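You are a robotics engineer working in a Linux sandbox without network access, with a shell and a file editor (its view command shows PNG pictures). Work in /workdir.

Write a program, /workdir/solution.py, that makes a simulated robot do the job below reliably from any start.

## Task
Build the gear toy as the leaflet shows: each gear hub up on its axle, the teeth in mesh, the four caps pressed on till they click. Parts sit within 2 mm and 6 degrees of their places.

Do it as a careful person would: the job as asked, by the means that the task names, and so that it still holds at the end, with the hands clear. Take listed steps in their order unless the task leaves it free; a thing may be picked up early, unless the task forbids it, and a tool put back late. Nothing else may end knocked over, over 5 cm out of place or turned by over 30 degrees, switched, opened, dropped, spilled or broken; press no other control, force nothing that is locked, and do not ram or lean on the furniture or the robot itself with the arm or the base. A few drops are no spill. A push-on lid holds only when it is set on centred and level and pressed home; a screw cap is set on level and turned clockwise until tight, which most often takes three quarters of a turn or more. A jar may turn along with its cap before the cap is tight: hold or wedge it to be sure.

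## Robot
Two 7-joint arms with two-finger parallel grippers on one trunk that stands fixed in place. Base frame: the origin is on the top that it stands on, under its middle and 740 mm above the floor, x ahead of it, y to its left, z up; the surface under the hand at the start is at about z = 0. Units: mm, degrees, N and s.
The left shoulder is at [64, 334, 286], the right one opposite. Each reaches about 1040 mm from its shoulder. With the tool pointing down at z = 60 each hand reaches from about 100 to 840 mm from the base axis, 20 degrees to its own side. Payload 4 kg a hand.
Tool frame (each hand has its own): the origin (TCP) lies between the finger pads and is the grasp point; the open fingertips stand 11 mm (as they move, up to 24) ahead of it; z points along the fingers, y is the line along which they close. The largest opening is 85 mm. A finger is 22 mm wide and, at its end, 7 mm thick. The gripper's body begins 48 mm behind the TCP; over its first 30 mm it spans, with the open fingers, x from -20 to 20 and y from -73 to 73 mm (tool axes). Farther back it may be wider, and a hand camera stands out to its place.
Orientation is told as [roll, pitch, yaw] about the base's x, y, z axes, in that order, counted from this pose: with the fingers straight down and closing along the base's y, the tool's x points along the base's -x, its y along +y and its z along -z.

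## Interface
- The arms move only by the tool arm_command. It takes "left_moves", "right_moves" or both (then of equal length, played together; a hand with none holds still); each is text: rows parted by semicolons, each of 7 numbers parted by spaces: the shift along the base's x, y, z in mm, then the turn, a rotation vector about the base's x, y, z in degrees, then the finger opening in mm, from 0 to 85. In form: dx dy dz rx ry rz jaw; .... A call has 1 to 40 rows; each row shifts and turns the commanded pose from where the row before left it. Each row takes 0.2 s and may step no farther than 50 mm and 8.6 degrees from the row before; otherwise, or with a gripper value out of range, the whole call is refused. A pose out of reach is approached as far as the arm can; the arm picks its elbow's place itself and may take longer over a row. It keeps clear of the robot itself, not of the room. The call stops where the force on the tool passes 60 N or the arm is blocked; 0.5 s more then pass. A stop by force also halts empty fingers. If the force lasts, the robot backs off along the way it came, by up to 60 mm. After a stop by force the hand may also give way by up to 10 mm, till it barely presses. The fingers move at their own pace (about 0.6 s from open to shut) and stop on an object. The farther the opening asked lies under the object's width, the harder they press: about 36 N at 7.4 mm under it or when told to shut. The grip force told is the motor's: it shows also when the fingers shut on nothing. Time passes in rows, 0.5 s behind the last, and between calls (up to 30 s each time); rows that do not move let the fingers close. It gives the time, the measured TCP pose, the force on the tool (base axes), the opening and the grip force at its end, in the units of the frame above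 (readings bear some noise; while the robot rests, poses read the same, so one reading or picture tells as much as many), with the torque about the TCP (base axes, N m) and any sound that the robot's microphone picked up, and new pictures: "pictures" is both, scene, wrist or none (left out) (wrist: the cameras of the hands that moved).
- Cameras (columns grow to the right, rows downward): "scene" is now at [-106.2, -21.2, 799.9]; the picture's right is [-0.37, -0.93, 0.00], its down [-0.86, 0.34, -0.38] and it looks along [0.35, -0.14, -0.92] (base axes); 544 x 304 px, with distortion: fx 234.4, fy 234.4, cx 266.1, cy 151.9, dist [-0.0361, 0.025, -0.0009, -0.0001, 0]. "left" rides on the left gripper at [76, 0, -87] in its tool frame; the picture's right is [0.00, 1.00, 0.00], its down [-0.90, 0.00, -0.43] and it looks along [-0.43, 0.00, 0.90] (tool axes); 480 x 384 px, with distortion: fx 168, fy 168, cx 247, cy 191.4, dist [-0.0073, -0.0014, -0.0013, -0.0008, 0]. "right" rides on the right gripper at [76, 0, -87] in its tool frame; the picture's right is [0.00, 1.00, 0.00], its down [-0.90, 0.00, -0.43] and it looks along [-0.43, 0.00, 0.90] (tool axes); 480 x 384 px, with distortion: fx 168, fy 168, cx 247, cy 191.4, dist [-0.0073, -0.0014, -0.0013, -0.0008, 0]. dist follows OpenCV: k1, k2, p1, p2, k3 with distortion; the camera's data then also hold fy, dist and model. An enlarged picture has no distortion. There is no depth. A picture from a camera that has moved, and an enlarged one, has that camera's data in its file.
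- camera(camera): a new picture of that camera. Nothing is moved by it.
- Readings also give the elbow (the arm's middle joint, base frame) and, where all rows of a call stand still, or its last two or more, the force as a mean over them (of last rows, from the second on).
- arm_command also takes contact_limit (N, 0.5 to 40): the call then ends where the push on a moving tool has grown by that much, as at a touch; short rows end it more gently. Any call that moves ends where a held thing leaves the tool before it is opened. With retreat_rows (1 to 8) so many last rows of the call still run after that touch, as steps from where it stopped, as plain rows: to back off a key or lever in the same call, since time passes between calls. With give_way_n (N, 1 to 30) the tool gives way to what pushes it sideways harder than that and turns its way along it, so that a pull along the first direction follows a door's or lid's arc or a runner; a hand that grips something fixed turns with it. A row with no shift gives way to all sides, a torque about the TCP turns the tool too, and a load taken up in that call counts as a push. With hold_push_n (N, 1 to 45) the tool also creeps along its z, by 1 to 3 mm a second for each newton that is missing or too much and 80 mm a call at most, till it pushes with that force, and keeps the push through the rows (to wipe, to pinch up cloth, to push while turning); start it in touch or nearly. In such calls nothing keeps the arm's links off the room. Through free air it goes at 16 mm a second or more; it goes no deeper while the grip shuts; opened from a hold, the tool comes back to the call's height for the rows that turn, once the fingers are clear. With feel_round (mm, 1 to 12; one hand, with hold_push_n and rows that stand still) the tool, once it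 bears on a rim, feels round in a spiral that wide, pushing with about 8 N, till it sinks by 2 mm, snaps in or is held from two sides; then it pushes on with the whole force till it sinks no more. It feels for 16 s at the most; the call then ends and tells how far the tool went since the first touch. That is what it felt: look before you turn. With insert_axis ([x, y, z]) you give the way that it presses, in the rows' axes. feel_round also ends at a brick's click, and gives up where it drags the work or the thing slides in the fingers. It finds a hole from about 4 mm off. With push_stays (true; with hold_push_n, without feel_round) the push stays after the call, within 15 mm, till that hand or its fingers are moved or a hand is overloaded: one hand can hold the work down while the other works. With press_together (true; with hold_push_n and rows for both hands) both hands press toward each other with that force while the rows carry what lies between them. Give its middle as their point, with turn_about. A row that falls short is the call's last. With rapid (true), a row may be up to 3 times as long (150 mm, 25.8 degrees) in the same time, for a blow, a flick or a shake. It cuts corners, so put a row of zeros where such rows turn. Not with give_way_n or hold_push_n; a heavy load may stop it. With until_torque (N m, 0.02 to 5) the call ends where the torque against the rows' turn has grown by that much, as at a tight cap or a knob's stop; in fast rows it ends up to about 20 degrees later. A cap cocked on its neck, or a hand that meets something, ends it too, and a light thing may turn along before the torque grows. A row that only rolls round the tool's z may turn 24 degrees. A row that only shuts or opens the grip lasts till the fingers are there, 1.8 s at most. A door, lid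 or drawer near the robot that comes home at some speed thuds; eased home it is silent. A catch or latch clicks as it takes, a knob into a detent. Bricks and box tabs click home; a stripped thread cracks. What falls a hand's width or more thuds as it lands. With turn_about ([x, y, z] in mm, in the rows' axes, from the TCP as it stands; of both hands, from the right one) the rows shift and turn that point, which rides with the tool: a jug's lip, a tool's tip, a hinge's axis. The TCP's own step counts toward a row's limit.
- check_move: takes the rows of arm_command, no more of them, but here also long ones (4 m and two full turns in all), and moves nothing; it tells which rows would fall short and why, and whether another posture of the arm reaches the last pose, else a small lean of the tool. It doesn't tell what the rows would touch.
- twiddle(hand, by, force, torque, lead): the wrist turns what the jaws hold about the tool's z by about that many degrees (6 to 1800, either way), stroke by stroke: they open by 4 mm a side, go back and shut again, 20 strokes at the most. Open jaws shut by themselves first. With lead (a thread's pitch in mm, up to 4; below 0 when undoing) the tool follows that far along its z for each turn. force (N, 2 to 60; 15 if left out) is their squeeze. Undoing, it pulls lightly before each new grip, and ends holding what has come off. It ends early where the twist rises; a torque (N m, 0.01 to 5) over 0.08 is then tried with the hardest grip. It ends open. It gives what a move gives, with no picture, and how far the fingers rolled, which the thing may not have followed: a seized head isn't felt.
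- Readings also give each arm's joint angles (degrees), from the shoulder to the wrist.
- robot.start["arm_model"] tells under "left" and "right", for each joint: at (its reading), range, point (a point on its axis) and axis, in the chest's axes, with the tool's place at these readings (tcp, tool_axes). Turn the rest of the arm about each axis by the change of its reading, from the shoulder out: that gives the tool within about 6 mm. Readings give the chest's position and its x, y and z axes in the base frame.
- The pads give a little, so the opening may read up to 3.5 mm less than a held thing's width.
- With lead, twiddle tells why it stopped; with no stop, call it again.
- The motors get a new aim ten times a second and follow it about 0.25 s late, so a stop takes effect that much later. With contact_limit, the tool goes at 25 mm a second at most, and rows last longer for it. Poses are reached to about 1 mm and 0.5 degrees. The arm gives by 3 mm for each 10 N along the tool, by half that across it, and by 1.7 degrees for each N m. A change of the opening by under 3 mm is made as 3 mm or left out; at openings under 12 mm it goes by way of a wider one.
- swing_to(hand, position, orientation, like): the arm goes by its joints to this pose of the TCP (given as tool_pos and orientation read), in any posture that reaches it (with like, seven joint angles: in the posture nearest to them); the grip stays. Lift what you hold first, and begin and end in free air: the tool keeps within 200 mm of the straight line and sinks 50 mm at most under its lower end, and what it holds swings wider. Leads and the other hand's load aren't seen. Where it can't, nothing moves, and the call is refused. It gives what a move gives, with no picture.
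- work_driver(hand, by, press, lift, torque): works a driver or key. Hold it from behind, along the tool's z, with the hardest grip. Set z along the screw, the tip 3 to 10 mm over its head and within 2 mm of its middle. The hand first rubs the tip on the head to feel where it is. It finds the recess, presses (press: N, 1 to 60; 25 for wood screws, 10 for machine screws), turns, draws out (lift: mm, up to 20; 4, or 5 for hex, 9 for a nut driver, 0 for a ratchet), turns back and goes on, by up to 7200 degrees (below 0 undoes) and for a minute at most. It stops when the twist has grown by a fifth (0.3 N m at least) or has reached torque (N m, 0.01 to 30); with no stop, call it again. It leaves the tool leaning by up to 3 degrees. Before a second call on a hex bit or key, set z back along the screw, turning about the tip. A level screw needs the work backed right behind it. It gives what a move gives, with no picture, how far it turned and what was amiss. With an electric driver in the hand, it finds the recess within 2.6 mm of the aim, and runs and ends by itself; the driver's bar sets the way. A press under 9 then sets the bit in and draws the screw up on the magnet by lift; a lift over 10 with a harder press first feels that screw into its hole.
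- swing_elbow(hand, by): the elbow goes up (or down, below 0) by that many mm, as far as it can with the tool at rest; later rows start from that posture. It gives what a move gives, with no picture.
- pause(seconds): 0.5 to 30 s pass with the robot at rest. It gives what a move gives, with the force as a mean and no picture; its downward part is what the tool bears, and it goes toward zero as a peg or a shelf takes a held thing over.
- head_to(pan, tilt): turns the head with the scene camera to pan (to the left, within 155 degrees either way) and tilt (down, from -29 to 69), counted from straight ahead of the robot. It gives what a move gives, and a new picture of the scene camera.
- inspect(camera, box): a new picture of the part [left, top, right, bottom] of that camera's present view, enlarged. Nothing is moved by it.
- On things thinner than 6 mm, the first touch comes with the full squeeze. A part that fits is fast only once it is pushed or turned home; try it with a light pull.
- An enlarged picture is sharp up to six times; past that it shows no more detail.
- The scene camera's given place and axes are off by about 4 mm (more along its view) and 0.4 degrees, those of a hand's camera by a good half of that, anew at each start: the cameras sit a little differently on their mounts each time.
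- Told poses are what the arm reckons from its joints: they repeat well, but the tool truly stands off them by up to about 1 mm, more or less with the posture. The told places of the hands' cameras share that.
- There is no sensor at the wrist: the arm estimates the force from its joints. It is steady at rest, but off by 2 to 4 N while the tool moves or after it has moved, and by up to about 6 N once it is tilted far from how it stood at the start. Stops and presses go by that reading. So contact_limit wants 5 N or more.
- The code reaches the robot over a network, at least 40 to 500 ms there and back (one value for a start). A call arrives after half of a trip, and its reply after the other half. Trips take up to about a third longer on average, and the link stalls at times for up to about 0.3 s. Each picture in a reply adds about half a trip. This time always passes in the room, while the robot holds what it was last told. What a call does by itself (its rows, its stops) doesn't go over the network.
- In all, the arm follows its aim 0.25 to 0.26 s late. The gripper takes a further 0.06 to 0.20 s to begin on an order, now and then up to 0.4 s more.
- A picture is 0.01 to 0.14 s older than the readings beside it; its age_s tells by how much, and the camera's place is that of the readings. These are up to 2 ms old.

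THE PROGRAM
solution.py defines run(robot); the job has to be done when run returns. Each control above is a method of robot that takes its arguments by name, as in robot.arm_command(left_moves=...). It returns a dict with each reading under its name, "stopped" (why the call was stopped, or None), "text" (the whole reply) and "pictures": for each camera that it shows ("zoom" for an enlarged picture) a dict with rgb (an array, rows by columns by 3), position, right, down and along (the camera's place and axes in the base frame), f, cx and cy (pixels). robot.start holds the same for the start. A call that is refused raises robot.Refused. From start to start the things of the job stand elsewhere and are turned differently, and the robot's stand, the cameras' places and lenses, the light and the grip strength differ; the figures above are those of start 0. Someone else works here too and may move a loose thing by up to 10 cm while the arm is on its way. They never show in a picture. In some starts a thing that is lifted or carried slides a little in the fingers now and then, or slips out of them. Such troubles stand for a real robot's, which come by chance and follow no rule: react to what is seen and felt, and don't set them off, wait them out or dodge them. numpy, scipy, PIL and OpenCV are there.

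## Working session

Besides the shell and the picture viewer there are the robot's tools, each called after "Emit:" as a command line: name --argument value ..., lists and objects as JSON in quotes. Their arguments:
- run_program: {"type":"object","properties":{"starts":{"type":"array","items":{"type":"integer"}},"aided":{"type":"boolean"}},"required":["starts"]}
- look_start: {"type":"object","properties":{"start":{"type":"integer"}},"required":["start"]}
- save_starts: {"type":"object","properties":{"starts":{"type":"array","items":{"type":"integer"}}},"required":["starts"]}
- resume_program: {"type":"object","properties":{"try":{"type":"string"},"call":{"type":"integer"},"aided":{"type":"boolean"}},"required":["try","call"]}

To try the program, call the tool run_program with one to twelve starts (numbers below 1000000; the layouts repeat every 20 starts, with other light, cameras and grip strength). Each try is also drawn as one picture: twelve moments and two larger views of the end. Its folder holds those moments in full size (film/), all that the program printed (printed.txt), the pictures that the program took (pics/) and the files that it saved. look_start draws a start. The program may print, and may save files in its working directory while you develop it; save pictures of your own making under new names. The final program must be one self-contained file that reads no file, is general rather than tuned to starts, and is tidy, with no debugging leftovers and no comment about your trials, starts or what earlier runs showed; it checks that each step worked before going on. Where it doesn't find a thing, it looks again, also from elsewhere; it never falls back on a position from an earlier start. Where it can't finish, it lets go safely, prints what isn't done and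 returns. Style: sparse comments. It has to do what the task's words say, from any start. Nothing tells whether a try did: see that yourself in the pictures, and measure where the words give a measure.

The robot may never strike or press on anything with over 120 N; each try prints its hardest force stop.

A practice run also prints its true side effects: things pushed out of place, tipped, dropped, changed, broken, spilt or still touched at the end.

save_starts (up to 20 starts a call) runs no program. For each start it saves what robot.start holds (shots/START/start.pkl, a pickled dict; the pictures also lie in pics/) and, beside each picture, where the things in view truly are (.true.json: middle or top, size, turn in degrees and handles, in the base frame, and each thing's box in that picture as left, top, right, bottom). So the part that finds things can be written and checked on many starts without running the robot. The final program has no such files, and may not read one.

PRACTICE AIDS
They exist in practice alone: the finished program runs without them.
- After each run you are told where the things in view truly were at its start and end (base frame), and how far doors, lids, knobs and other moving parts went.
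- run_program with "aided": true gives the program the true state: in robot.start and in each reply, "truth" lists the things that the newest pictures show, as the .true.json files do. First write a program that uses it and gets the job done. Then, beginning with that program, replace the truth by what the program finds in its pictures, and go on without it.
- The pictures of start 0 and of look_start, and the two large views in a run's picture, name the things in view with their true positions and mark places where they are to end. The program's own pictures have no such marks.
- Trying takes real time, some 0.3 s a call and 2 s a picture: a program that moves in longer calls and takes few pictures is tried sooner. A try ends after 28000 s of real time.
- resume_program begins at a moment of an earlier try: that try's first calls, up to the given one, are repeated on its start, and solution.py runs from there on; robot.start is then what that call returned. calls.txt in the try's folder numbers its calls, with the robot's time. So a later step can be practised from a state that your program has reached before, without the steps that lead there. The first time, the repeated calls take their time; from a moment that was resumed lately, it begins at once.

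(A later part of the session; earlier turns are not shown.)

```bash
cd /workdir && cat src/f_job.py | sed -n 1,380p
```

```text
Grasp = namedtuple("Grasp", "cost arm hold direct")
Seating = namedtuple("Seating", "cost tool look")
LEANS = (0, 8, 16, 24, 32, 45, 57, 68)
MIDFIELD = np.array([330, 0, 0])
SEARCH_PLACES = np.array([(160, 350), (160, -350), (380, 300), (380, -300), (150, 120), (150, -120), (370, 0)])


def rests(kind, hold, width):
    """Poses over the origin in which a held part may be let go on the table, as pairs of cost and pose.

    The cost counts the grips that it will still take to stand it upright, its tilt and the hand's."""
    options, overturned = [], (90, 110, 140) if kind == "cap" else (180,)
    for tilt in (*np.linspace(0, righting_tilt(kind), 8), *overturned):
        rest = Pose(rot=tipped(bearing(hold.axis), tilt))
        steep = 180 - (rest @ hold).tilt
        if steep < 72:
            hand, bottom = placed(rest @ hold, hand_spheres(round(width))), Part(kind, rest).bottom
            rise = max(-bottom, 1 - (hand[:, 2] - hand[:, 3]).min())
            fall = max(rise + bottom - 4, 0)
            if not (fall and tilt):
                cost = 200 * (tilt > 80) + 60 * (tilt > 130) + min(tilt, 70) / 2 + strain(steep) + 50 * fall
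                options.append((cost, rest.shifted(rise * Z)))
    return sorted(options, key=lambda option: option[0])


def strain(steep):
    """What it costs to hold the hand so many degrees off the vertical."""
    return steep / 4 + max(steep - 35, 0) ** 2 / 20


def region(pose, radius, top=25.0):
    return pose.apply(drum(radius, 0, top))


class Job:
    def __init__(self, robot):
        self.robot = robot
        self.mishaps = Setback, robot.Refused
        self.arms = [Arm(robot, side) for side in ("left", "right")]
        self.room = Room(self.arms)
        self.scene = None
        self.lost_at = None
        self.pressed = set()
        self.surveys = 0

    # Getting about

    def travel(self, arm, goal):
        if arm.pose.distance(goal) < 60 and arm.pose.angle(goal) < 12 and arm.move(goal):
            return
        for _, route in zip(range(4), self.room.routes(arm, goal)):
            start = arm.pose
            if all(arm.swing(stop) for stop in route) and arm.move(goal):
                return
            self.check_load(arm)
            if arm.stopped:
                arm.blocked.append(goal.xy)
                raise Setback(f"the {arm.side} arm met something")
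            if arm.pose.distance(start) > 1:
                break
        arm.barred.append(goal)
        raise NoWay(f"the {arm.side} arm found no way")

    def rise(self, arm, z):
        for _ in range(2):
            if arm.pose.z > z - 2 or arm.move(arm.aim.at_height(z)):
                return
            self.check_load(arm)
        raise Setback(f"the {arm.side} hand could not rise")

    def lift(self, arm):
        self.rise(arm, arm.aim.z + CARRY - arm.held().bottom)

    def park(self, arm):
        if arm.pose.distance(arm.parked) > 5:
            self.rise(arm, 110 if self.room.leaflet else 345)
            self.travel(arm, arm.parked)

    def make_way_for(self, arm):
        self.park(self.room.other(arm))

    def check_load(self, arm):
        if arm.load and ("left the tool" in arm.text or not -5.5 < arm.width - arm.taken.width < 3):
            kind, arm.load, self.lost_at = arm.load.kind, None, arm.pose.xy
            raise Setback(f"the {kind} part is not in the fingers")

    # Looking

    def board_region(self, margin=8.0):
        return self.room.board.apply(box((*(-BOARD_HALF - margin), BOARD_TOP), (*(BOARD_HALF + margin), 40)))

    def fit_board(self, view, guess, freedom=BOARD_FREE):
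        return fit([view], board_model(self.room.gears, self.room.caps), guess, freedom, (10, 6, 3, 1.5, 1, 0.7))

    def scene_board(self):
        view = self.scene.zoom(box((30, -330, 0), (560, 330, 0)))
        score, guess = find_board(view, (-40, -440), (640, 440))
        found = self.fit_board(view, guess)
        if score < 0.8 or found.share < 0.4:
            raise Setback("the board is not to be seen")
        return found.pose

    def scene_leaflet(self):
        score, leaflet = find_leaflet(self.scene.zoom(box((330, -400, 0), (640, 400, 0))), (250, -450), (700, 450))
        if score < 0.55:
            raise Setback("the leaflet is not to be seen")
        return leaflet

    def survey(self):
        """Finds the leaflet, the board and the loose parts from above."""
        room = self.room
        for arm in self.arms:
            self.park(arm)
        whole = self.robot.head_to(pan=0, tilt=65)["pictures"]["scene"]
        self.scene = self.scene or Camera(self.robot, "scene", whole)
        room.leaflet = self.scene_leaflet()
        room.board = self.scene_board()
        if not all(arm.calibrated for arm in self.arms):
            self.calibrate_all()
        self.take_stock([self.scene.zoom(box((x - 200, y - 290, 0), (x + 200, y + 290, 0)), room.screens())
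                         for x in (90, 430) for y in (-240, 240)])
        if self.surveys and self.todo():
            self.inspect_axle(self.face_board(), self.todo()[0])
        self.search()
        self.surveys += 1

    def take_stock(self, views):
        room, found = self.room, []
        room.loose = []
        for view in views:
            plan = Plan(view, 8, (-100, -560), (660, 560))
            found += [(kind, fit_upright(view, kind, spot)) for kind in set(room.missing()) for spot in spots_of(plan, kind)]
        for kind, f in sorted(found, key=lambda item: (item[0] == "cap", -item[1].share)):
            part = Part(kind, f.pose)
            apart = all(f.pose.distance(p.pose) > p.radius + 5 for p in room.loose)
            on_table = room.beyond_board(f.pose.pos) > part.radius / 2 + 16
            if f.share > 0.6 and apart and on_table and not room.doubts(part) and room.admits(part):
                room.loose.append(part)
        room.half_width = max([470, *(abs(p.pose.pos[1]) + 85 for p in room.loose)])

    def lookout(self, xy):
        """An arm and a pose from which it has a free view of a place on the table."""
        options = []
        for arm in self.arms:
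            for yaw in range(0, 360, 30):
                for back in (40, 80, 130):
                    pose = tool_pose(np.r_[xy, 170] - turn(Z, yaw)[:, 0] * back, yaw)
                    if self.room.has_room(arm, pose, 85, 12):
                        options.append((back + abs(arm.posture(pose).roll - 180) / 10 - arm.outward * xy[1] / 10, arm, pose))
        return min(options, key=lambda option: option[0])[1:] if options else None

    def search(self):
        """Looks with the hands' cameras for the parts that the head does not see."""
        room = self.room
        places = SEARCH_PLACES + turn(Z, 137 * self.surveys)[:2, 0] * 50 * (self.surveys > 0)
        if self.lost_at is not None:
            places = sorted([self.lost_at, *places], key=lambda xy: np.linalg.norm(xy - self.lost_at))
        for xy in places:
            lookout = room.missing() and self.lookout(xy)
            if not lookout:
                continue
            arm, pose = lookout
            with suppress(NoWay):
                self.make_way_for(arm)
                self.travel(arm, pose)
                arm.grip(85)
                for part in self.scan(arm, set(room.missing()), xy, 160):
                    if room.admits(part):
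                        room.loose.append(part)
        self.lost_at = None

    def scan(self, arm, kinds, xy, reach):
        """Yields the loose parts that a hand's camera sees near a place, however they lie; the nearest first."""
        screens = self.room.screens()
        view = arm.zoom(region(Pose.level(xy), reach), screens)
        plan = Plan(view, 8, xy - reach - 20, xy + reach + 20)
        spots = [(kind, spot) for kind in kinds for spot in spots_of(plan, kind)]
        for kind, spot in sorted(spots, key=lambda item: np.linalg.norm(item[1][:2] - xy))[:6]:
            found = self.identify(arm, kind, spot, screens)
            if found.share > 0.65:
                yield Part(kind, found.pose)

    def identify(self, arm, kind, spot, screens):
        room = self.room
        view = arm.zoom(region(Pose.level(spot), Part(kind, None).radius + 16), screens)
        floors, found = room.floors(spot, kind), fit_upright(view, kind, spot)
        plain = found.pose.z < 2 and floors == {0} if kind == "cap" else found.pose.z < 4 and found.pose.tilt < 2
        if plain and found.share > 0.9:
            return found
        fits = tumbled_cap_fits(view, spot, floors) if kind == "cap" else tumbled_gear_fits(view, kind, spot)
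        return max(fits, key=lambda f: f.share - room.oddity(Part(kind, f.pose)))

    def spot(self, arm, part):
        """Looks afresh for a loose part, which may have been moved."""
        others = [p.middle for p in self.room.loose if p is not part and p.kind == part.kind]
        for seen in self.scan(arm, [part.kind], part.middle[:2], 110 + part.radius):
            if all(np.linalg.norm(seen.middle - other) > 12 for other in others):
                return self.update(part, seen.pose)
        raise self.doubt(part, f"the {part.kind} part is not where it was")

    def doubt(self, part, why):
        """Has the next survey look for a part with a hand's camera."""
        self.room.doubted.append(part.middle[:2])
        self.lost_at = part.pose.xy
        return Setback(why)

    def update(self, part, pose):
        moved = Part(part.kind, pose)
        self.room.loose = [moved if p is part else p for p in self.room.loose]
        return moved

    def measure(self, arm, part, earlier=()):
        view = arm.zoom(region(part.pose, part.radius + 6, 20))
        if part.kind == "cap":
            return fit_cap([*earlier, view], part.pose, 1.5, CLOSE_UP)
        return fit_gear(view, part.kind, part.pose, 4, (9, 9, 3, 2, 2, 9), covers=self.room.axle_solids(), known=True)

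    def look_at_board(self, arm, freedom=BOARD_FREE):
        screens = arm.held().solids if arm.load else ()
        found = self.fit_board(arm.zoom(self.board_region(), screens), self.room.board, freedom)
        if found.share < 0.7:
            xy = self.room.board.xy
            wide = arm.zoom(self.board_region(110), screens)
            self.room.board = self.fit_board(wide, find_board(wide, xy - 260, xy + 260)[1], freedom).pose
            found = self.fit_board(arm.zoom(self.board_region(), screens), self.room.board, freedom)
        if found.share < 0.6:
            raise Setback("the board is not where it was")
        self.room.board = Pose.level(found.pose.xy, 0, found.pose.yaw)
        return found

    def board_views(self, arm):
        """Tool poses that see the board from well apart sides."""
        options = []
        for yaw in range(0, 360, 15):
            for back in (60, 20, 100):
                pose = tool_pose(self.room.board.pos + turn(Z, yaw) @ (-back, 0, 125), yaw)
                if self.room.has_room(arm, pose, arm.width, 12):
                    options.append(pose)
                    break
        options.sort(key=lambda pose: arm.posture(pose).roll)
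        if len(options) < 3:
            raise Setback(f"the {arm.side} hand gets no view of the board")
        spare = max(len(options) - 13, 0) // 2
        return [options[i] for i in (spare, len(options) // 2, -1 - spare)][::-int(arm.outward)]

    def face_board(self):
        arm = min(self.arms, key=lambda arm: arm.pose.z)
        self.make_way_for(arm)
        self.travel(arm, self.board_views(arm)[1])
        arm.grip(85)
        self.look_at_board(arm)
        return arm

    def calibrate(self, arm):
        """Finds how the hand's camera truly sits, from views of the board."""
        self.make_way_for(arm)
        arm.camera.error, matches = Pose(), []
        for pose in self.board_views(arm):
            self.travel(arm, pose)
            matches += self.look_at_board(arm, (15, 15, 8, 0.6, 0.6, 6)).matches

        def residuals(x):
            board = Pose.level(x[6:8], 0, x[8])
            for m in matches:
                m.view.pose = m.view.told @ nudged(Pose(), x[:6])
            return np.concatenate([*(misses(m, board) for m in matches), x[:3] / 4, x[3:6] / 0.4])

        guess = np.r_[np.zeros(6), self.room.board.xy, self.room.board.yaw]
        result = least_squares(residuals, guess, loss="soft_l1", f_scale=0.5, x_scale=np.r_[1, 1, 1, .2, .2, .2, 1, 1, .2])
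        if np.percentile(np.abs(result.fun), 75) > 1.5 or np.abs(result.x[:3]).max() > 10:
            raise Setback("the views of the board disagree")
        arm.camera.error, arm.calibrated = nudged(Pose(), result.x[:6]), True
        self.room.board = Pose.level(result.x[6:8], 0, result.x[8])
        self.park(arm)

    def calibrate_all(self):
        for arm in self.arms:
            if not arm.calibrated:
                self.calibrate(arm)
        seen, camera = self.scene_board(), self.scene.whole.pose
        if seen.distance(self.room.board) < 25:
            self.scene.error = Pose(camera.rot.T @ (self.room.board.pos - seen.pos))
            self.room.leaflet = self.scene_leaflet()

    def look_at_load(self, arm):
        """Finds how the part sits in the fingers, where it may have slid or pivoted; False if it is not seen."""
        self.check_load(arm)
        if arm.taken.by_rim:
            return True
        kind, guess = arm.held()
        view = arm.zoom(region(guess, arm.load.radius + 10, 20))
        pads, fits = arm.pose @ Pose((TIP - 6) * Z), []
        for slide, pivot in ((0, 0), (5, 0), (0, 8), (0, -8), (0, 16), (0, -16), (0, 24), (0, -24)):
            start = pads @ Pose(slide * Z, turn(Y, pivot)) @ pads.inverse() @ guess
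            if kind == "cap":
                fits.append(fit([view], cap_model(EITHER_WAY), start, CAP_IN_HAND, CLOSE_UP, pads.rot))
            else:
                fits.append(fit_gear(view, kind, start, 3, GEAR_IN_HAND, held_by=pads))
            if fits[-1].share > 0.75:
                break
        found = best_of(fits)
        if found.share > 0.55:
            arm.load = Part(kind, arm.pose.inverse() @ found.pose)
        return found.share > 0.55

    def look_at_gear(self, arm, colour, board, freedom):
        """The fit of a gear on its axle."""
        room = self.room
        seat = board @ axle_pose(colour, SEAT, room.gears.get(colour, 0))
        view = arm.zoom(region(seat, tip_radius(colour) + 5, 38), arm.held().solids if arm.load else ())
        covers = room.axle_solids() + [s for p in room.fitted() if p.kind == "cap" for s in p.solids]
        return best_of(fit_gear(view, colour, seat.shifted(z * Z), 1, freedom, True, covers) for z in (0, PLATE))

    def look_at_cap(self, gear):
        """The fit of a cap on the axle of a gear, in the picture of that gear."""
        seat, views = gear.pose.shifted((CAP_SEAT - SEAT) * Z), [gear.matches[0].view]
        upward = (0.2, 0.2, 3, 0.1, 0.1, 0.1)
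        return best_of(fit(views, cap_model(EITHER_WAY), seat.shifted(z * Z), upward, (2, 1.2, 0.8)) for z in (0, 3))

    def inspect_axle(self, arm, colour):
        """Notes what sits on an axle, and how well."""
        room = self.room
        gear = self.look_at_gear(arm, colour, room.board, (2, 2, 4, 1, 1, 9))
        if gear.share < 0.6 or np.linalg.norm(gear.pose.xy - (room.board @ axle_pose(colour)).xy) > 3.5:
            return
        if gear.pose.z < SEAT + 3 and gear.pose.tilt < 3:
            room.gears[colour] = wrap(gear.pose.yaw - room.board.yaw)
        elif colour not in room.gears:
            room.loose.append(Part(colour, gear.pose))
        if len(room.gears) == 4 and colour not in room.home:
            cap = self.look_at_cap(gear)
            room.caps.discard(colour)
            if cap.share > 0.7:
                room.caps.add(colour)
                if cap.pose.z - gear.pose.z < CAP_SEAT - SEAT + 1.2 and colour in self.pressed:
                    room.home.add(colour)

    # Planning

    def seatings(self, arm, kind, colour, hold):
        """Ways to bring a held part onto its axle, with the pose to look at the axle from; the best first."""
        room, options = self.room, []
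        level, part = CAP_SEAT if kind == "cap" else SEAT, Part(kind, Pose())
        for yaw in [0] if kind == "red" else range(0, 360, 15):
            seat = room.board @ axle_pose(colour, level, yaw)
            tool = seat @ hold
            above = tool.shifted((CARRY - level) * Z)
            if not (arm.reaches(tool, 5) and arm.reaches(above, 5) and arm.reaches(tool.turned(15)) and arm.reaches(tool.turned(-15))):
                continue
            gap = room.gap(arm, tool, part.width + 10, seat.xy)
            front = unit(tool.rot[:, 0] * (1, 1, 0))
            for aside in (0, 50, -50) if gap > 2 else ():
                look = above.shifted(turn(Z, aside) @ front * -(part.radius + 24))
                if room.has_room(arm, look, part.width, 4):
                    cost = abs(aside) / 10 - min(gap, 12) + abs(arm.posture(tool).roll - 180) / 60
                    if kind in COLOURS[1:]:
                        mate = room.board @ axle_pose(COLOURS[COLOURS.index(kind) - 1])
                        cost -= 6 * min(front @ unit(mate.pos - seat.pos), 0.3)
                    options.append(Seating(cost, tool, look))
                    break
        return sorted(options, key=lambda option: option.cost)

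    def grasps(self, part, colour, leans=LEANS):
        """Ways to pick up a part, the best first, and whether it can then go straight onto its axle."""
        options, base = [], part.footing
        for arm in self.arms:
            across = max(-base.pos[1] * arm.outward, 0)
            can_seat = cache(lambda yaw: bool(self.seatings(arm, part.kind, colour, part.hold(yaw))))
            for lean in leans:
                before = len(options)
                for yaw, sign in product(part.grip_yaws(), (1, -1) if lean else (1,)):
                    hold = part.hold(yaw, sign * lean)
                    tool = base @ hold
                    ends = tool, tool.shifted(HOVER * base.axis)
                    if tool.tilt < 110 or not all(part.shows_to(end) and arm.reaches(end, 5) for end in ends):
                        continue
                    gap = min(self.room.gap(arm, tool.shifted(up * base.axis), part.opening, base.xy) for up in (0, 42))
                    if gap > 1.5:
                        straight = (part.pose.inverse() @ tool).tilt > 175
                        direct = straight and can_seat(yaw if part.kind == "red" else 0)
```

```bash
cd /workdir && cat src/f_job.py | sed -n 381,710p
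```

```text
                        cost = lean / 2 + strain(180 - tool.tilt) - min(gap, 12) + across / 25
                        if not direct:
                            ways = rests(part.kind, part.pose.inverse() @ tool, part.width)
                            cost += 50 + (ways[0][0] if ways else np.inf)
                        cost += abs(arm.posture(tool).roll - 180) / 60 + 3 * (arm.pose.z > 300)
                        options.append(Grasp(cost, arm, hold, direct))
                if len(options) > before + 4 and part.pose.tilt < 4:
                    break
        return sorted(options, key=lambda option: option.cost)

    def free_spot(self, arm, colour, taken):
        """Where and how to set the held part down, so that the next grip brings it nearer to its axle."""
        room, kind, hold = self.room, arm.load.kind, arm.load.pose.inverse()
        spots = [np.array([x, y, 0]) for x in range(130, 480, 30) for y in range(-270, 271, 30)]
        spots = [spot for spot in spots if all(np.linalg.norm(spot[:2] - xy) > 70 for xy in taken)]
        spots.sort(key=lambda spot: np.linalg.norm(spot - (arm.pose.pos + 2 * MIDFIELD) / 3))
        bodies = (np.array([[*spot[:2], 10, arm.load.radius + 28]]) for spot in spots)
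        spots = [spot for spot, body in zip(spots, bodies) if min(room.tall_gap(arm, body), room.low_gap(body)) > 0]
        for (_, rest), spot in product(rests(kind, hold, arm.taken.width), spots):
            for spin in sorted(range(-180, 180, 20), key=abs):
                part = Part(kind, rest.turned(arm.pose.yaw - (rest @ hold).yaw + spin).shifted(spot))
                tool = part.pose @ hold
                if (arm.reaches(tool, 5) and arm.reaches(tool.shifted(HOVER * Z), 5)
                        and room.gap(arm, tool, arm.taken.opening) > 8):
                    settled = part.settled()
                    upright = settled.pose.tilt < 4
                    best = self.grasps(settled, colour, [0] if upright else LEANS[4:])[:1]
                    if best and (best[0].direct if upright else best[0].cost < 240):
                        return part.pose, settled
                    break
        raise Setback("there is no free spot")

    # Handling

    def close_on(self, arm, part, hold):
        """Goes down round a part, looking on the way, and grips it; False if the part has gone."""
        views = []
        for height in (42, 0):
            base = part.footing
            goal = (base @ hold).shifted(height * base.axis)
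            abreast = goal.shifted(base.axis * ((arm.aim.pos - goal.pos) @ base.axis))
            if not (arm.move(abreast) and arm.move(goal, contact_limit=8)):
                if not arm.stopped:
                    arm.barred.append(goal)
                return False
            found = self.measure(arm, part, views)
            views = [m.view for m in found.matches]
            if found.share < 0.5 or not part.stands_like(Part(part.kind, found.pose), 4 + height / 7):
                return False
            part = self.update(part, found.pose)
        arm.grip(part.width - 9)
        arm.taken, arm.load = part, Part(part.kind, arm.pose.inverse() @ part.pose).squared()
        self.check_load(arm)
        self.room.loose = [p for p in self.room.loose if p is not part]
        return True

    def pick(self, kind, colour):
        """Takes the loose part of a kind that is nearest to an axle and lifts it; returns how."""
        room = self.room
        for _ in range(12):
            axle = room.board @ axle_pose(colour)
            parts = sorted((p for p in room.loose if p.kind == kind), key=lambda p: p.pose.distance(axle))
            if not parts:
                raise Setback(f"no {kind} part is to be seen")
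            part, grasp = next(((p, g) for p in parts for g in self.grasps(p, colour)), (parts[0], None))
            if not grasp:
                if room.doubts(part):
                    self.drag(part)
                raise self.doubt(part, f"no hand gets at the {kind} part")
            arm = grasp.arm
            self.make_way_for(arm)
            with suppress(NoWay):
                self.travel(arm, (part.footing @ grasp.hold).shifted(HOVER * part.footing.axis))
                hover = arm.aim
                arm.grip(part.opening)
                seen = self.spot(arm, part)
                if seen.stands_like(part, 12):
                    if self.close_on(arm, seen, grasp.hold):
                        self.lift(arm)
                        return grasp
                    arm.move(hover)
        raise Setback(f"the {kind} part is not to be had")

    def drag(self, part):
        """Draws a part that cannot be gripped toward open ground, with the shut fingers on its top."""
        room, points, options = self.room, np.vstack(part.solids), []
        top = points[points[:, 2] > points[:, 2].max() - 1].mean(0)
        for arm, shift in product(self.arms, ring(35, 0, around(12))[0]):
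            bodies = np.array([[*(part.middle + share * shift), part.radius] for share in (0.5, 1)])
            openness = np.mean([min(room.tall_gap(arm, body), room.low_gap(body, part.middle[:2]), 40)
                                for body in bodies[:, None]])
            for yaw in range(0, 360, 30):
                tool = tool_pose(top + TIP * Z, yaw)
                way = [tool.shifted(by) for by in (HOVER * Z, 0, shift / 2, shift)]
                if all(arm.reaches(pose, 5) and room.gap(arm, pose, 0, part.middle[:2]) > 1 for pose in way):
                    options.append((openness - abs(arm.posture(tool).roll - 180) / 60, arm, tool, shift))
        if options:
            _, arm, tool, shift = max(options, key=lambda option: option[0])
            self.make_way_for(arm)
            self.travel(arm, tool.shifted(HOVER * Z))
            arm.grip(0)
            arm.move(tool.shifted(-3 * Z), contact_limit=6)
            if arm.pose.z < tool.z + 3:
                arm.push(5)
                arm.move(arm.aim.shifted(shift), step=4, hold_push_n=5)
            self.rise(arm, 110)

    def let_go(self, arm, gap=10):
        arm.load = None
        for more in (-2, 2, gap):
            arm.grip(min(arm.taken.width + more, 85))
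        self.rise(arm, max(arm.aim.z + 55, 105))

    def set_down(self, arm, colour):
        taken = []
        for _ in range(20):
            rest, settled = self.free_spot(arm, colour, taken)
            with suppress(NoWay):
                self.travel(arm, (rest @ arm.load.pose.inverse()).shifted(CARRY * Z))
                leeway = 4 if self.look_at_load(arm) else 15
                tool = rest @ arm.load.pose.inverse()
                arm.move(tool.shifted(-2 * Z), contact_limit=6)
                self.check_load(arm)
                if arm.pose.z < tool.z + leeway:
                    self.room.loose.append(settled)
                    return self.let_go(arm, 18)
                taken.append(rest.xy)
                self.lift(arm)
        raise Setback("the part cannot be set down")

    def aim_at_axle(self, arm, colour):
        """Carries the held part beside its axle, looks, and returns the pose in which it would be seated."""
        room, kind = self.room, arm.load.kind
        for _ in range(8):
            planned = room.board
            seating = next(iter(self.seatings(arm, kind, colour, arm.load.pose.inverse())), None)
            if not seating:
                return None
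            with suppress(NoWay):
                self.travel(arm, seating.look)
                if not self.look_at_load(arm):
                    return None
                board = self.look_at_board(arm).pose
                if room.board.distance(planned) < 8 and room.board.angle(planned) < 6 and arm.held().pose.tilt < 4:
                    top = board @ axle_pose(colour, AXLE_TOP)
                    if kind == "cap":
                        return Pose.level(top.xy, CAP_SEAT, arm.held().pose.yaw)
                    return Pose.level(top.xy, SEAT, board.yaw if kind == "red" else self.meshing_yaw(arm, colour))
        raise Setback(f"the {kind} part does not get to its axle")

    def meshing_yaw(self, arm, colour):
        """The turn nearest to its present one at which the held gear's teeth fit between those of the gear before it."""
        room, mate = self.room, COLOURS[COLOURS.index(colour) - 1]
        found = self.look_at_gear(arm, mate, room.board, (1, 1, 1.5, 0.2, 0.2, 6))
        if found.share > 0.7:
            room.gears[mate] = wrap(found.pose.yaw - room.board.yaw)
        line, yaw = bearing(np.subtract(AXLES[colour], AXLES[mate])), arm.held().pose.yaw
        meshed = room.board.yaw + line + 180 - (180 - TEETH[mate] * (line - room.gears[mate])) / TEETH[colour]
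        return yaw + wrap(meshed - yaw, 360 / TEETH[colour])

    def lower(self, arm, seat, to, limit=8):
        """Lowers the held part till it touches or is at a height over its seat; returns its height over the seat."""
        arm.move(arm.aim.shifted((seat.z + to - arm.held().pose.z) * Z), step=4, contact_limit=limit)
        self.check_load(arm)
        return arm.held().pose.z - seat.z

    def thread(self, arm, seat, colour):
        """Brings the held part's hole over the axle's end; False if it does not get there."""
        tool, top = seat @ arm.load.pose.inverse(), AXLE_TOP - seat.z
        for aside in (np.zeros(3), *ring(1.4, 0, np.radians([0, 180, 90, 270]))[0]):
            above = tool.shifted(tool.rot @ aside + (top + 3) * Z)
            if not (arm.move(above.at_height(arm.aim.z), contact_limit=15) and arm.move(above, contact_limit=10)):
                break
            height = self.lower(arm, seat, top - 5)
            if top - 3 < height < top - 0.9:
                height = self.lower(arm, seat, top - 5, 14)
            if height < top - 3:
                axle = self.look_at_board(arm).pose @ axle_pose(colour)
                return np.linalg.norm(axle.xy - arm.held().pose.xy) < 3.5
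            arm.move(arm.aim.at_height(above.z))
        self.check_load(arm)
        return False

    def spin(self, arm, degrees):
        """Turns the held part about its own axis."""
        arm.move((arm.aim @ arm.load.pose).turned(degrees) @ arm.load.pose.inverse())

    def seat_gear(self, arm, seat, colour):
        for nudge in (0, 0, 0.07, -0.07, 0.15, -0.15):
            self.look_at_load(arm)
            yaw = seat.yaw if colour == "red" else self.meshing_yaw(arm, colour) + nudge * 360 / TEETH[colour]
            self.spin(arm, wrap(yaw - arm.held().pose.yaw))
            if self.lower(arm, seat, -1) < 2.5:
                return self.let_go(arm)
            arm.move(arm.aim.shifted(3 * Z))

    def seat_cap(self, arm, seat, colour):
        for limit in (10, 18, 28):
            self.lower(arm, seat, -4 - 0.4 * limit, limit)
            if "snap" in arm.text:
                self.pressed.add(colour)
                break
        self.let_go(arm, 6)

    def put_on(self, arm, colour):
        """Brings the held part onto its axle and lets go; else lifts it clear again."""
        finish = self.seat_cap if arm.load.kind == "cap" else self.seat_gear
        seat = self.aim_at_axle(arm, colour)
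        if seat and self.thread(arm, seat, colour):
            finish(arm, seat, colour)
        if arm.load:
            self.lift(arm)
        return not arm.load

    def fit_part(self, kind, colour):
        for _ in range(8):
            grasp = self.pick(kind, colour)
            if grasp.direct and any(self.put_on(grasp.arm, colour) for _ in range(2)):
                return self.inspect_axle(grasp.arm, colour)
            self.set_down(grasp.arm, colour)
        raise Setback(f"the {kind} part does not get onto its axle")

    def press_cap(self, colour):
        """Presses a cap that sits on its axle home with the shut fingers."""
        room, hold = self.room, tool_pose((0, 0, CAP_TOP + TIP), 0)
        options = [(seating, arm) for arm in self.arms for seating in self.seatings(arm, "cap", colour, hold)]
        if not options:
            raise Setback(f"no hand gets at the {colour} gear's cap")
        seating, arm = min(options, key=lambda option: option[0].cost + option[1].pose.z / 20)
        self.make_way_for(arm)
        self.travel(arm, seating.look)
        arm.grip(0)
        top = self.look_at_board(arm).pose @ axle_pose(colour, CAP_SEAT + CAP_TOP)
        tool = Pose(top.pos + TIP * Z, seating.tool.rot)
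        if arm.move(tool.at_height(arm.aim.z), contact_limit=10) and not arm.move(tool.shifted(-3 * Z), contact_limit=6):
            arm.push(45)
            self.pressed.add(colour)
        self.rise(arm, 115)
        arm.grip(40)
        self.inspect_axle(arm, colour)

    def crank_is_set(self):
        """Looks at the crank; if it does not point along the board as in the leaflet, turns the red gear toward that."""
        room = self.room
        self.inspect_axle(self.face_board(), "red")
        if abs(room.gears["red"]) < 2.5:
            return True
        gear, by = room.fitted()[0], np.clip(-room.gears["red"], -30, 30)
        for grasp in self.grasps(gear, "red", [0]):
            arm, tool = grasp.arm, gear.footing @ grasp.hold
            if arm.reaches(tool.turned(by), 3) and room.gap(arm, tool.turned(by), gear.opening, tool.xy) > 1.5:
                self.make_way_for(arm)
                self.travel(arm, tool.shifted(HOVER * Z))
                arm.grip(gear.opening)
                self.look_at_board(arm)
                if self.close_on(arm, room.fitted()[0], grasp.hold):
                    self.spin(arm, np.clip(wrap(room.board.yaw - arm.held().pose.yaw), -30, 30))
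                    self.let_go(arm)
                self.rise(arm, 110)
                break
        return False

    def todo(self):
        """The colours of the axles that still need their gear, and then of those that need their cap."""
        room = self.room
        return [c for c in COLOURS if c not in room.gears] + [c for c in COLOURS if c not in room.home]

    def progress(self):
        return len(self.room.gears) + len(self.room.caps) + len(self.room.home)

    def step(self):
        room, colour, before = self.room, self.todo()[0], self.progress()
        if colour not in room.gears:
            self.fit_part(colour, colour)
        elif colour not in room.caps:
            self.fit_part("cap", colour)
        else:
            self.press_cap(colour)
        if self.progress() <= before:
            self.lost_at = (room.board @ axle_pose(colour)).xy
            raise Setback(f"the part on the {colour} gear's axle is not seen seated")

    def empty_hand(self, arm):
        """Sets down what a hand still holds; a gear that sits on its axle stays there."""
        self.check_load(arm)
        if arm.load and arm.load.kind in self.room.gears:
            self.let_go(arm)
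        elif arm.load:
            self.lift(arm)
            self.set_down(arm, self.todo()[0])

    def attempt(self):
        for arm in self.arms:
            self.empty_hand(arm)
        self.survey()
        while self.todo():
            self.step()
        if not any(self.crank_is_set() for _ in range(4)):
            raise Setback("the crank does not point as in the leaflet")

    def withdraw(self, arm):
        with suppress(*self.mishaps):
            self.empty_hand(arm)
        with suppress(*self.mishaps):
            if arm.load:
                arm.move(arm.aim.shifted(-arm.held().pose.z * Z), contact_limit=6)
                self.let_go(arm)
            self.park(arm)

    def build(self):
        attempts, done = Counter(), False
        while not done and attempts[self.progress()] < 7:
            attempts[self.progress()] += 1
            try:
                self.attempt()
                done = True
            except self.mishaps as mishap:
                print("Setback:", mishap)
        for arm in sorted(self.arms, key=lambda arm: arm.pose.z):
            self.withdraw(arm)
        undone = [f"the {c} gear" for c in COLOURS if c not in self.room.gears]
        undone += [f"the {c} gear's cap" for c in COLOURS if c not in self.room.home]
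        print("The toy is built." if done else "Not done: " + (", ".join(undone) or "turning the crank into place"))


def run(robot):
    Job(robot).build()
```

```bash
cd /workdir && cat src/e_room.py; cat plant.py; cat cover.py
```

```text
class Part(namedtuple("Part", "kind pose")):
    """A cap, or a gear of some colour."""

    @property
    def radius(self):
        return CAP_R if self.kind == "cap" else tip_radius(self.kind)

    @property
    def solids(self):
        return [self.pose.apply(solid) for solid in ([cap_solid()] if self.kind == "cap" else gear_solids(self.kind))]

    @property
    def bottom(self):
        return np.vstack(self.solids)[:, 2].min()

    @property
    def middle(self):
        return self.pose.apply((CAP_R if self.kind == "cap" else PLATE / 2) * Z)

    @property
    def by_rim(self):
        """An overturned gear is gripped by its teeth, any other by its hub."""
        return self.kind != "cap" and self.pose.tilt > 75

    @property
    def lying(self):
        """Whether it can be gripped only across its slope."""
        return (self.kind == "cap" or self.by_rim) and 20 < self.pose.tilt < 168

    @property
    def width(self):
        return 2 * (self.radius if self.kind == "cap" or self.by_rim else HUB_R)

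    @property
    def opening(self):
        return min(self.width + 18, 85)

    @property
    def footing(self):
        """The frame in which it is gripped; this turns only with parts that have to be gripped a certain way."""
        pose = self.pose
        if self.kind == "cap" or self.by_rim:
            pose = Pose.level(self.middle, self.middle[2] - CAP_R * (not self.by_rim), bearing(pose.axis) * self.lying)
        elif pose.tilt < 4:
            pose = Pose.level(pose.xy, pose.z, pose.yaw * (self.kind == "red"))
        elif self.kind != "red":
            pose = Pose(pose.pos, tipped(bearing(pose.axis), pose.tilt))
        return pose.at_height(0) if pose.z < 4 and pose.tilt < 4 else pose

    def stands_like(self, other, within):
        a, b = self.footing, other.footing
        return a.distance(b) < within and a.angle(b) < 10 and abs(self.pose.tilt - other.pose.tilt) < 20

    def shows_to(self, tool):
        """A gear is not made out edge on."""
        return self.kind == "cap" or abs(unit((tool @ CAMERA_MOUNT).pos - self.middle) @ self.pose.axis) > 0.4

    def hold(self, yaw, lean=0.0):
        """The tool's pose for a grip, relative to the footing."""
        tool, slope = tool_pose((0, 0, 0), yaw, lean), np.sin(np.radians(lean))
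        lowest = 2.5 if self.kind == "cap" else PLATE + 2
        tips = 9 * tool.axis if self.by_rim else turn(Z, yaw) @ (-8 * slope, 0, lowest + 11 * abs(slope))
        return tool.shifted(tips - fingertip(self.width) * tool.axis)

    def grip_yaws(self):
        """A hub creeps round in the fingers till they lie on two of its flats; the crank marks those of the red one."""
        if self.lying:
            return 0, 180, -10, 10, 170, 190
        return np.degrees(around(HUB_FLATS * (1 if self.kind == "red" else 2)))

    def squared(self):
        """Where the shutting fingers bring a part that is given in the tool's frame."""
        axis = self.pose.axis
        rot = turn(np.cross(axis, unit(axis * (1, 0, 1))), np.degrees(1)) @ self.pose.rot
        part = Part(self.kind, Pose(rot=rot))
        return Part(self.kind, part.pose.shifted(self.middle * (1, 0, 1) - part.middle))

    def settled(self):
        """How it comes to rest on the table when it is let go so."""
        tilt, heading = self.pose.tilt, bearing(self.pose.axis)
        rests = CAP_RESTS[1:] if self.kind == "cap" else [180]
        final = 0 if tilt < righting_tilt(self.kind) + 1 else min(rests, key=lambda rest: abs(rest - tilt))
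        part = Part(self.kind, Pose(rot=tipped(heading, final - tilt) @ self.pose.rot))
        return Part(self.kind, part.pose.shifted((*(self.middle - part.middle)[:2], -part.bottom)))

    def gap(self, spheres):
        posts = [((0, 0), CAP_R, CAP_TOP)]
        if self.kind != "cap":
            posts = [((0, 0), self.radius, PLATE), ((0, 0), HUB_R, HUB_TOP)] + [CRANK] * (self.kind == "red")
        local = placed(self.pose.inverse(), spheres)
        return min(gap_to_post(local, *post) for post in posts)


def righting_tilt(kind):
    """The steepest tilt from which a part that is let go on the table falls upright."""
    return 28 if kind == "cap" else 70


def gap_to_post(spheres, xy, radius, top):
    beside, beyond = np.linalg.norm(spheres[:, :2] - xy, axis=1) - radius, np.abs(spheres[:, 2] - top / 2) - top / 2
    return (np.maximum(beside, beyond) - spheres[:, 3]).min(initial=np.inf)


class Room:
    """What is known to stand where, and how much room that leaves."""

    def __init__(self, arms):
        self.arms = arms
        self.leaflet = self.board = None
        self.gears, self.caps, self.home, self.loose = {}, set(), set(), []
        self.doubted = []
        self.half_width = 470.0

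    def other(self, arm):
        return self.arms[arm is self.arms[0]]

    def fitted(self):
        return [*(Part(c, self.board @ axle_pose(c, SEAT, yaw)) for c, yaw in self.gears.items()),
                *(Part("cap", self.board @ axle_pose(c, CAP_SEAT)) for c in self.caps)]

    def axle_solids(self):
        return [self.board.apply(drum(AXLE_R + 1, SEAT, AXLE_TOP, xy)) for xy in AXLES.values()]

    def screens(self):
        """All that is known to hide loose parts, or to look like one."""
        washers = [self.board.apply(drum(WASHER_R, BOARD_TOP, SEAT, xy)) for xy in AXLES.values()]
        return [self.leaflet_solid(), *washers, *self.axle_solids(), *(s for p in self.fitted() for s in p.solids)]

    def missing(self):
        kinds = [c for c in COLOURS if c not in self.gears] + ["cap"] * (4 - len(self.caps))
        for part in self.loose:
            if part.kind in kinds:
                kinds.remove(part.kind)
        return kinds

    def wall(self):
        return self.leaflet.pos[0] + LEAFLET_DEPTH

    def admits(self, part):
        """Whether something seen may be a missing part: it is on the table, and is not one that is known."""
        xy = part.middle[:2]
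        return (part.kind in self.missing() and xy[0] < self.wall() - 15
                and all(np.linalg.norm(xy - p.middle[:2]) > 12 for p in self.loose if p.kind == part.kind))

    def doubts(self, part):
        return any(np.linalg.norm(part.middle[:2] - xy) < 15 for xy in self.doubted)

    def beyond_board(self, point):
        return (np.abs(self.board.inverse().apply(point)[:2]) - BOARD_HALF).max()

    def oddity(self, part):
        """How much it counts against a fit that a part would not stay so."""
        if part.kind == "cap":
            afloat = min(abs(part.bottom - z) for z in self.floors(part.middle, "cap"))
            return min(np.abs(CAP_RESTS - part.pose.tilt).min() / 100 + max(afloat - 1.5, 0) / 30, 0.15)
        points = np.vstack(part.solids[:2])
        lowest = points[points[:, 2] < points[:, 2].min() + 3]
        rests = any(abs(point[2] - z) < 4 for point in lowest[::3] for z in self.floors(point, part.kind))
        return 0.15 * (not rests) + 0.03 * part.by_rim

    def floors(self, point, kind):
        """The heights of what a part may rest on near a point."""
        beyond = self.beyond_board(point)
        gears = [p.pose.z + PLATE for p in (*self.loose, *self.fitted())
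                 if p.kind not in ("cap", kind) and np.linalg.norm(p.pose.xy - point[:2]) < p.radius + 12]
        return {z for z, near in ((0.0, beyond > -8), (BOARD_TOP, beyond < 20)) if near} | set(np.round(gears))

    def leaflet_solid(self):
        foot = box((-4, -LEAFLET_HALF - 4, 0), (LEAFLET_DEPTH, LEAFLET_HALF + 4, 0))
        top = box((LEAFLET_TOP * np.tan(LEAFLET_LEAN), -LEAFLET_HALF, LEAFLET_TOP), (LEAFLET_DEPTH, LEAFLET_HALF, LEAFLET_TOP))
        return self.leaflet.apply(np.vstack([foot, top]))

    def tall_gap(self, arm, spheres):
        """The distance to the mast, the shoulders, the parked arm, the leaflet, the wall and what stands aside."""
        x, y, z, radius = spheres.T
        gaps = [gap_to_post(spheres, (0, 0), MAST_R, 760), gap_to_post(spheres, (0, 0), FOOT_R, 40),
                (cdist(self.other(arm).upper_arm, spheres[:, :3]) - radius).min() - FOOT_R - 10]
        for shoulder in (each.shoulder[:2] for each in self.arms):
            gaps += [gap_to_post(spheres, shoulder, FOOT_R, 330), gap_to_post(spheres[z > 100], shoulder, FOOT_R + 15, 345)]
        beside = self.half_width - np.abs(y) if self.leaflet else -np.inf
        gaps.append((np.maximum(beside, z - LEAFLET_TOP - 20) - radius).min())
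        if self.leaflet:
            gaps.append(self.wall() - (x + radius).max())
            x, y, z, radius = placed(self.leaflet.inverse(), spheres).T
            sides = z * np.sin(LEAFLET_LEAN) - x * np.cos(LEAFLET_LEAN), np.abs(y) - LEAFLET_HALF, z - LEAFLET_TOP
            gaps.append((np.max(sides, 0) - radius).min() - 4)
        return min(gaps)

    def low_gap(self, spheres, but_at=None):
        """The distance to the board and the parts, but for those that stand at the given place."""
        x, y, z, radius = placed(self.board.inverse(), spheres).T
        gaps = [(np.max([np.abs(x) - BOARD_HALF[0], np.abs(y) - BOARD_HALF[1], z - BOARD_TOP], 0) - radius).min()]

        def spared(xy):
            return but_at is not None and np.linalg.norm(xy - but_at) < 6

        axles = [(self.board @ axle_pose(c)).xy for c in COLOURS]
        gaps += [gap_to_post(spheres, xy, AXLE_R, AXLE_TOP) for xy in axles if not spared(xy)]
        for part in (*self.loose, *self.fitted()):
            if not spared(part.middle[:2]):
                gaps.append(part.gap(spheres))
            elif part.kind == "red":
                gaps.append(gap_to_post(placed(part.pose.inverse(), spheres), *CRANK))
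        return min(gaps)

    def has_room(self, arm, pose, width, spare):
        """Whether an arm reaches a pose above the kit with something to spare."""
        return arm.reaches(pose, 0.7 * spare) and self.tall_gap(arm, arm.spheres(pose, width)) > spare

    def gap(self, arm, pose, width, but_at=None):
        spheres = arm.spheres(pose, width)
        if (spheres[:, 2] - spheres[:, 3]).min() < 0.5:
            return -np.inf
        return min(self.tall_gap(arm, spheres), self.low_gap(spheres, but_at))

    def sweeps_clear(self, arm, start, end):
        """Whether a swing between two sets of joint angles stays above the kit and clear of the rest."""
        for joints in np.linspace(start, end, int(np.abs(end - start).max() / 4) + 3)[1:-1]:
            pose = arm.forward(joints)[0]
            spheres = arm.spheres(pose, arm.width)
            if arm.load:
                points = np.vstack(Part(arm.load.kind, pose @ arm.load.pose).solids)[::2]
                spheres = np.vstack([spheres, np.c_[points, np.zeros(len(points))]])
            if (spheres[:, 2] - spheres[:, 3]).min() < SWING_FLOOR or self.tall_gap(arm, spheres) < 0:
                return False
        return True

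    def routes(self, arm, goal):
        """Clear series of swings to a pose, the shortest first."""
        start, first, last = arm.pose, arm.joints, arm.solve(goal)
        if self.sweeps_clear(arm, first, last):
            yield [goal]
        heights = {min(max(start.z, goal.z) + rise, 360) for rise in (0, 50, 250)}
        stops = [pose.at_height(z) for pose in (start, goal) for z in heights if z > pose.z + 5]
        rolls = {np.clip(arm.posture(pose).roll, 20, 340) for pose in (start, goal)}
        stops += [arm.upright((x, y * arm.outward, z), roll) for x, y in ((290, 0), (360, 300))
                  for z in (min(heights), max(heights)) for roll in rolls]
        stops = [start, goal, *filter(arm.reaches, stops)]
        joints = [first, last, *map(arm.solve, stops[2:])]
        lengths = np.array([[np.linalg.norm(a - b) + 15 for a in joints] for b in joints])
        is_clear = cache(lambda i, j: self.sweeps_clear(arm, joints[i], joints[j]))
        ways = [(0, *vias, 1) for n in (1, 2, 3) for vias in permutations(range(2, len(stops)), n)]
        for way in sorted(ways, key=lambda w: lengths[w[:-1], w[1:]].sum()):
            if all(is_clear(i, j) for i, j in zip(way, way[1:])):
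                yield [stops[i] for i in way[1:]]


from cover import *
rng=np.random.default_rng(int(sys.argv[1]))
for n in range(int(sys.argv[2])):
    s=rng.integers(20); job=setup(s); room=job.room
    kind=rng.choice(['cap','cap',*COLOURS]); tilt=rng.choice([90,139.5,180]) if kind=='cap' else {'red':155,'yellow':rng.choice([131,180])}.get(kind,180)
    i=next(i for i,p in enumerate(room.loose) if p.kind==kind); old=room.loose[i]
    p=Part(kind,Pose(rot=tipped(rng.uniform(0,360),tilt))); p=Part(kind,p.pose.shifted((*old.pose.xy,-p.bottom))); room.loose[i]=p
    out=f'{s} {kind} {tilt} {p.pose.xy.round()}:'; t=time.time()
    for k in range(5):
        gr=job.grasps(p,'blue' if kind=='cap' else kind)
        if not gr: out+=' NOGRASP'; break
        for q in gr[:6]:
            a=q.arm; tool=p.footing@q.hold
            if next(room.routes(a,tool.shifted(HOVER*Z)),None): break
            out+='x'
        out+=f' {a.side[0]}{lean(q)}/{q.cost:.0f}'
        if q.direct: break
        a.pose=tool; a.taken=p; a.load=Part(kind,tool.inverse()@p.pose).squared(); a.width=p.width; room.loose.pop(i)
        a.pose=tool.shifted(68*Z); a.joints=a.solve(a.pose)
        try:
          for _ in range(20):
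            rest,p=job.free_spot(a,'blue' if kind=='cap' else kind,[])
            tl=rest@a.load.pose.inverse(); r=next(room.routes(a,tl.shifted(68*Z)),None)
            if r: break
            a.barred.append(tl.shifted(68*Z)); out+='y'
        except Setback: out+=' NOSPOT'; break
        out+=f' ->t{rest.tilt:.0f}/{180-tl.tilt:.0f}{"" if r else "NOROUTE"}@{rest.xy.round()}'; room.loose.insert(i,p); a.load=None; a.pose=a.parked; a.joints=a.solve(a.parked); a.width=85
    print(out,round(time.time()-t,1),flush=True)
import pickle,sys,time,numpy as np
from truth import truth
g={}; exec(open('solution.py').read().split('# ---- development only')[0],g); globals().update(g)
class R:
    class Refused(Exception): pass
    def __init__(s,n): s.start=pickle.load(open(f'shots/{n}/start.pkl','rb'))
def setup(n):
    job=Job(R(n)); room=job.room
    for t in truth(n):
        c=t['centre']
        if t['name']=='gear board': room.board=Pose.level(c,0,t['yaw'])
        elif t['name']=='leaflet' and abs(c[1])<300: room.leaflet=Pose.level((c[0]-97,c[1]),0,t['yaw']+90)
        elif t['name']=='axle cap': room.loose.append(Part('cap',Pose.level(c)))
        elif t['name'].endswith(' gear'): room.loose.append(Part(t['name'].split()[0],Pose.level(c,0,t['yaw'])))
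    room.half_width=max([470,*(abs(p.pose.pos[1])+85 for p in room.loose)])
    for a in job.arms: a.pose=a.aim=a.parked; a.joints=a.solve(a.parked)
    return job
def lean(gr): return round(180-gr.hold.tilt)
if __name__=='__main__':
  for n in range(20):
    job=setup(n); out=[]; t=time.time()
    for p in sorted(job.room.loose,key=lambda p:(COLOURS+('cap',)).index(p.kind)):
        gr=job.grasps(p,p.kind if p.kind!='cap' else 'blue')
        if gr:
            a=gr[0].arm; base=p.footing; r=next(job.room.routes(a,(base@gr[0].hold).shifted(HOVER*Z)),None)
        out.append(f"{p.kind[:3]}:"+(f"{a.side[0]}{lean(gr[0])}{'*'*(not gr[0].direct)}{'' if r else ' NOROUTE'}" if gr else f'NONE{p.pose.xy}'))
    print(n,len(job.room.loose),' '.join(out),round(time.time()-t,1))
```

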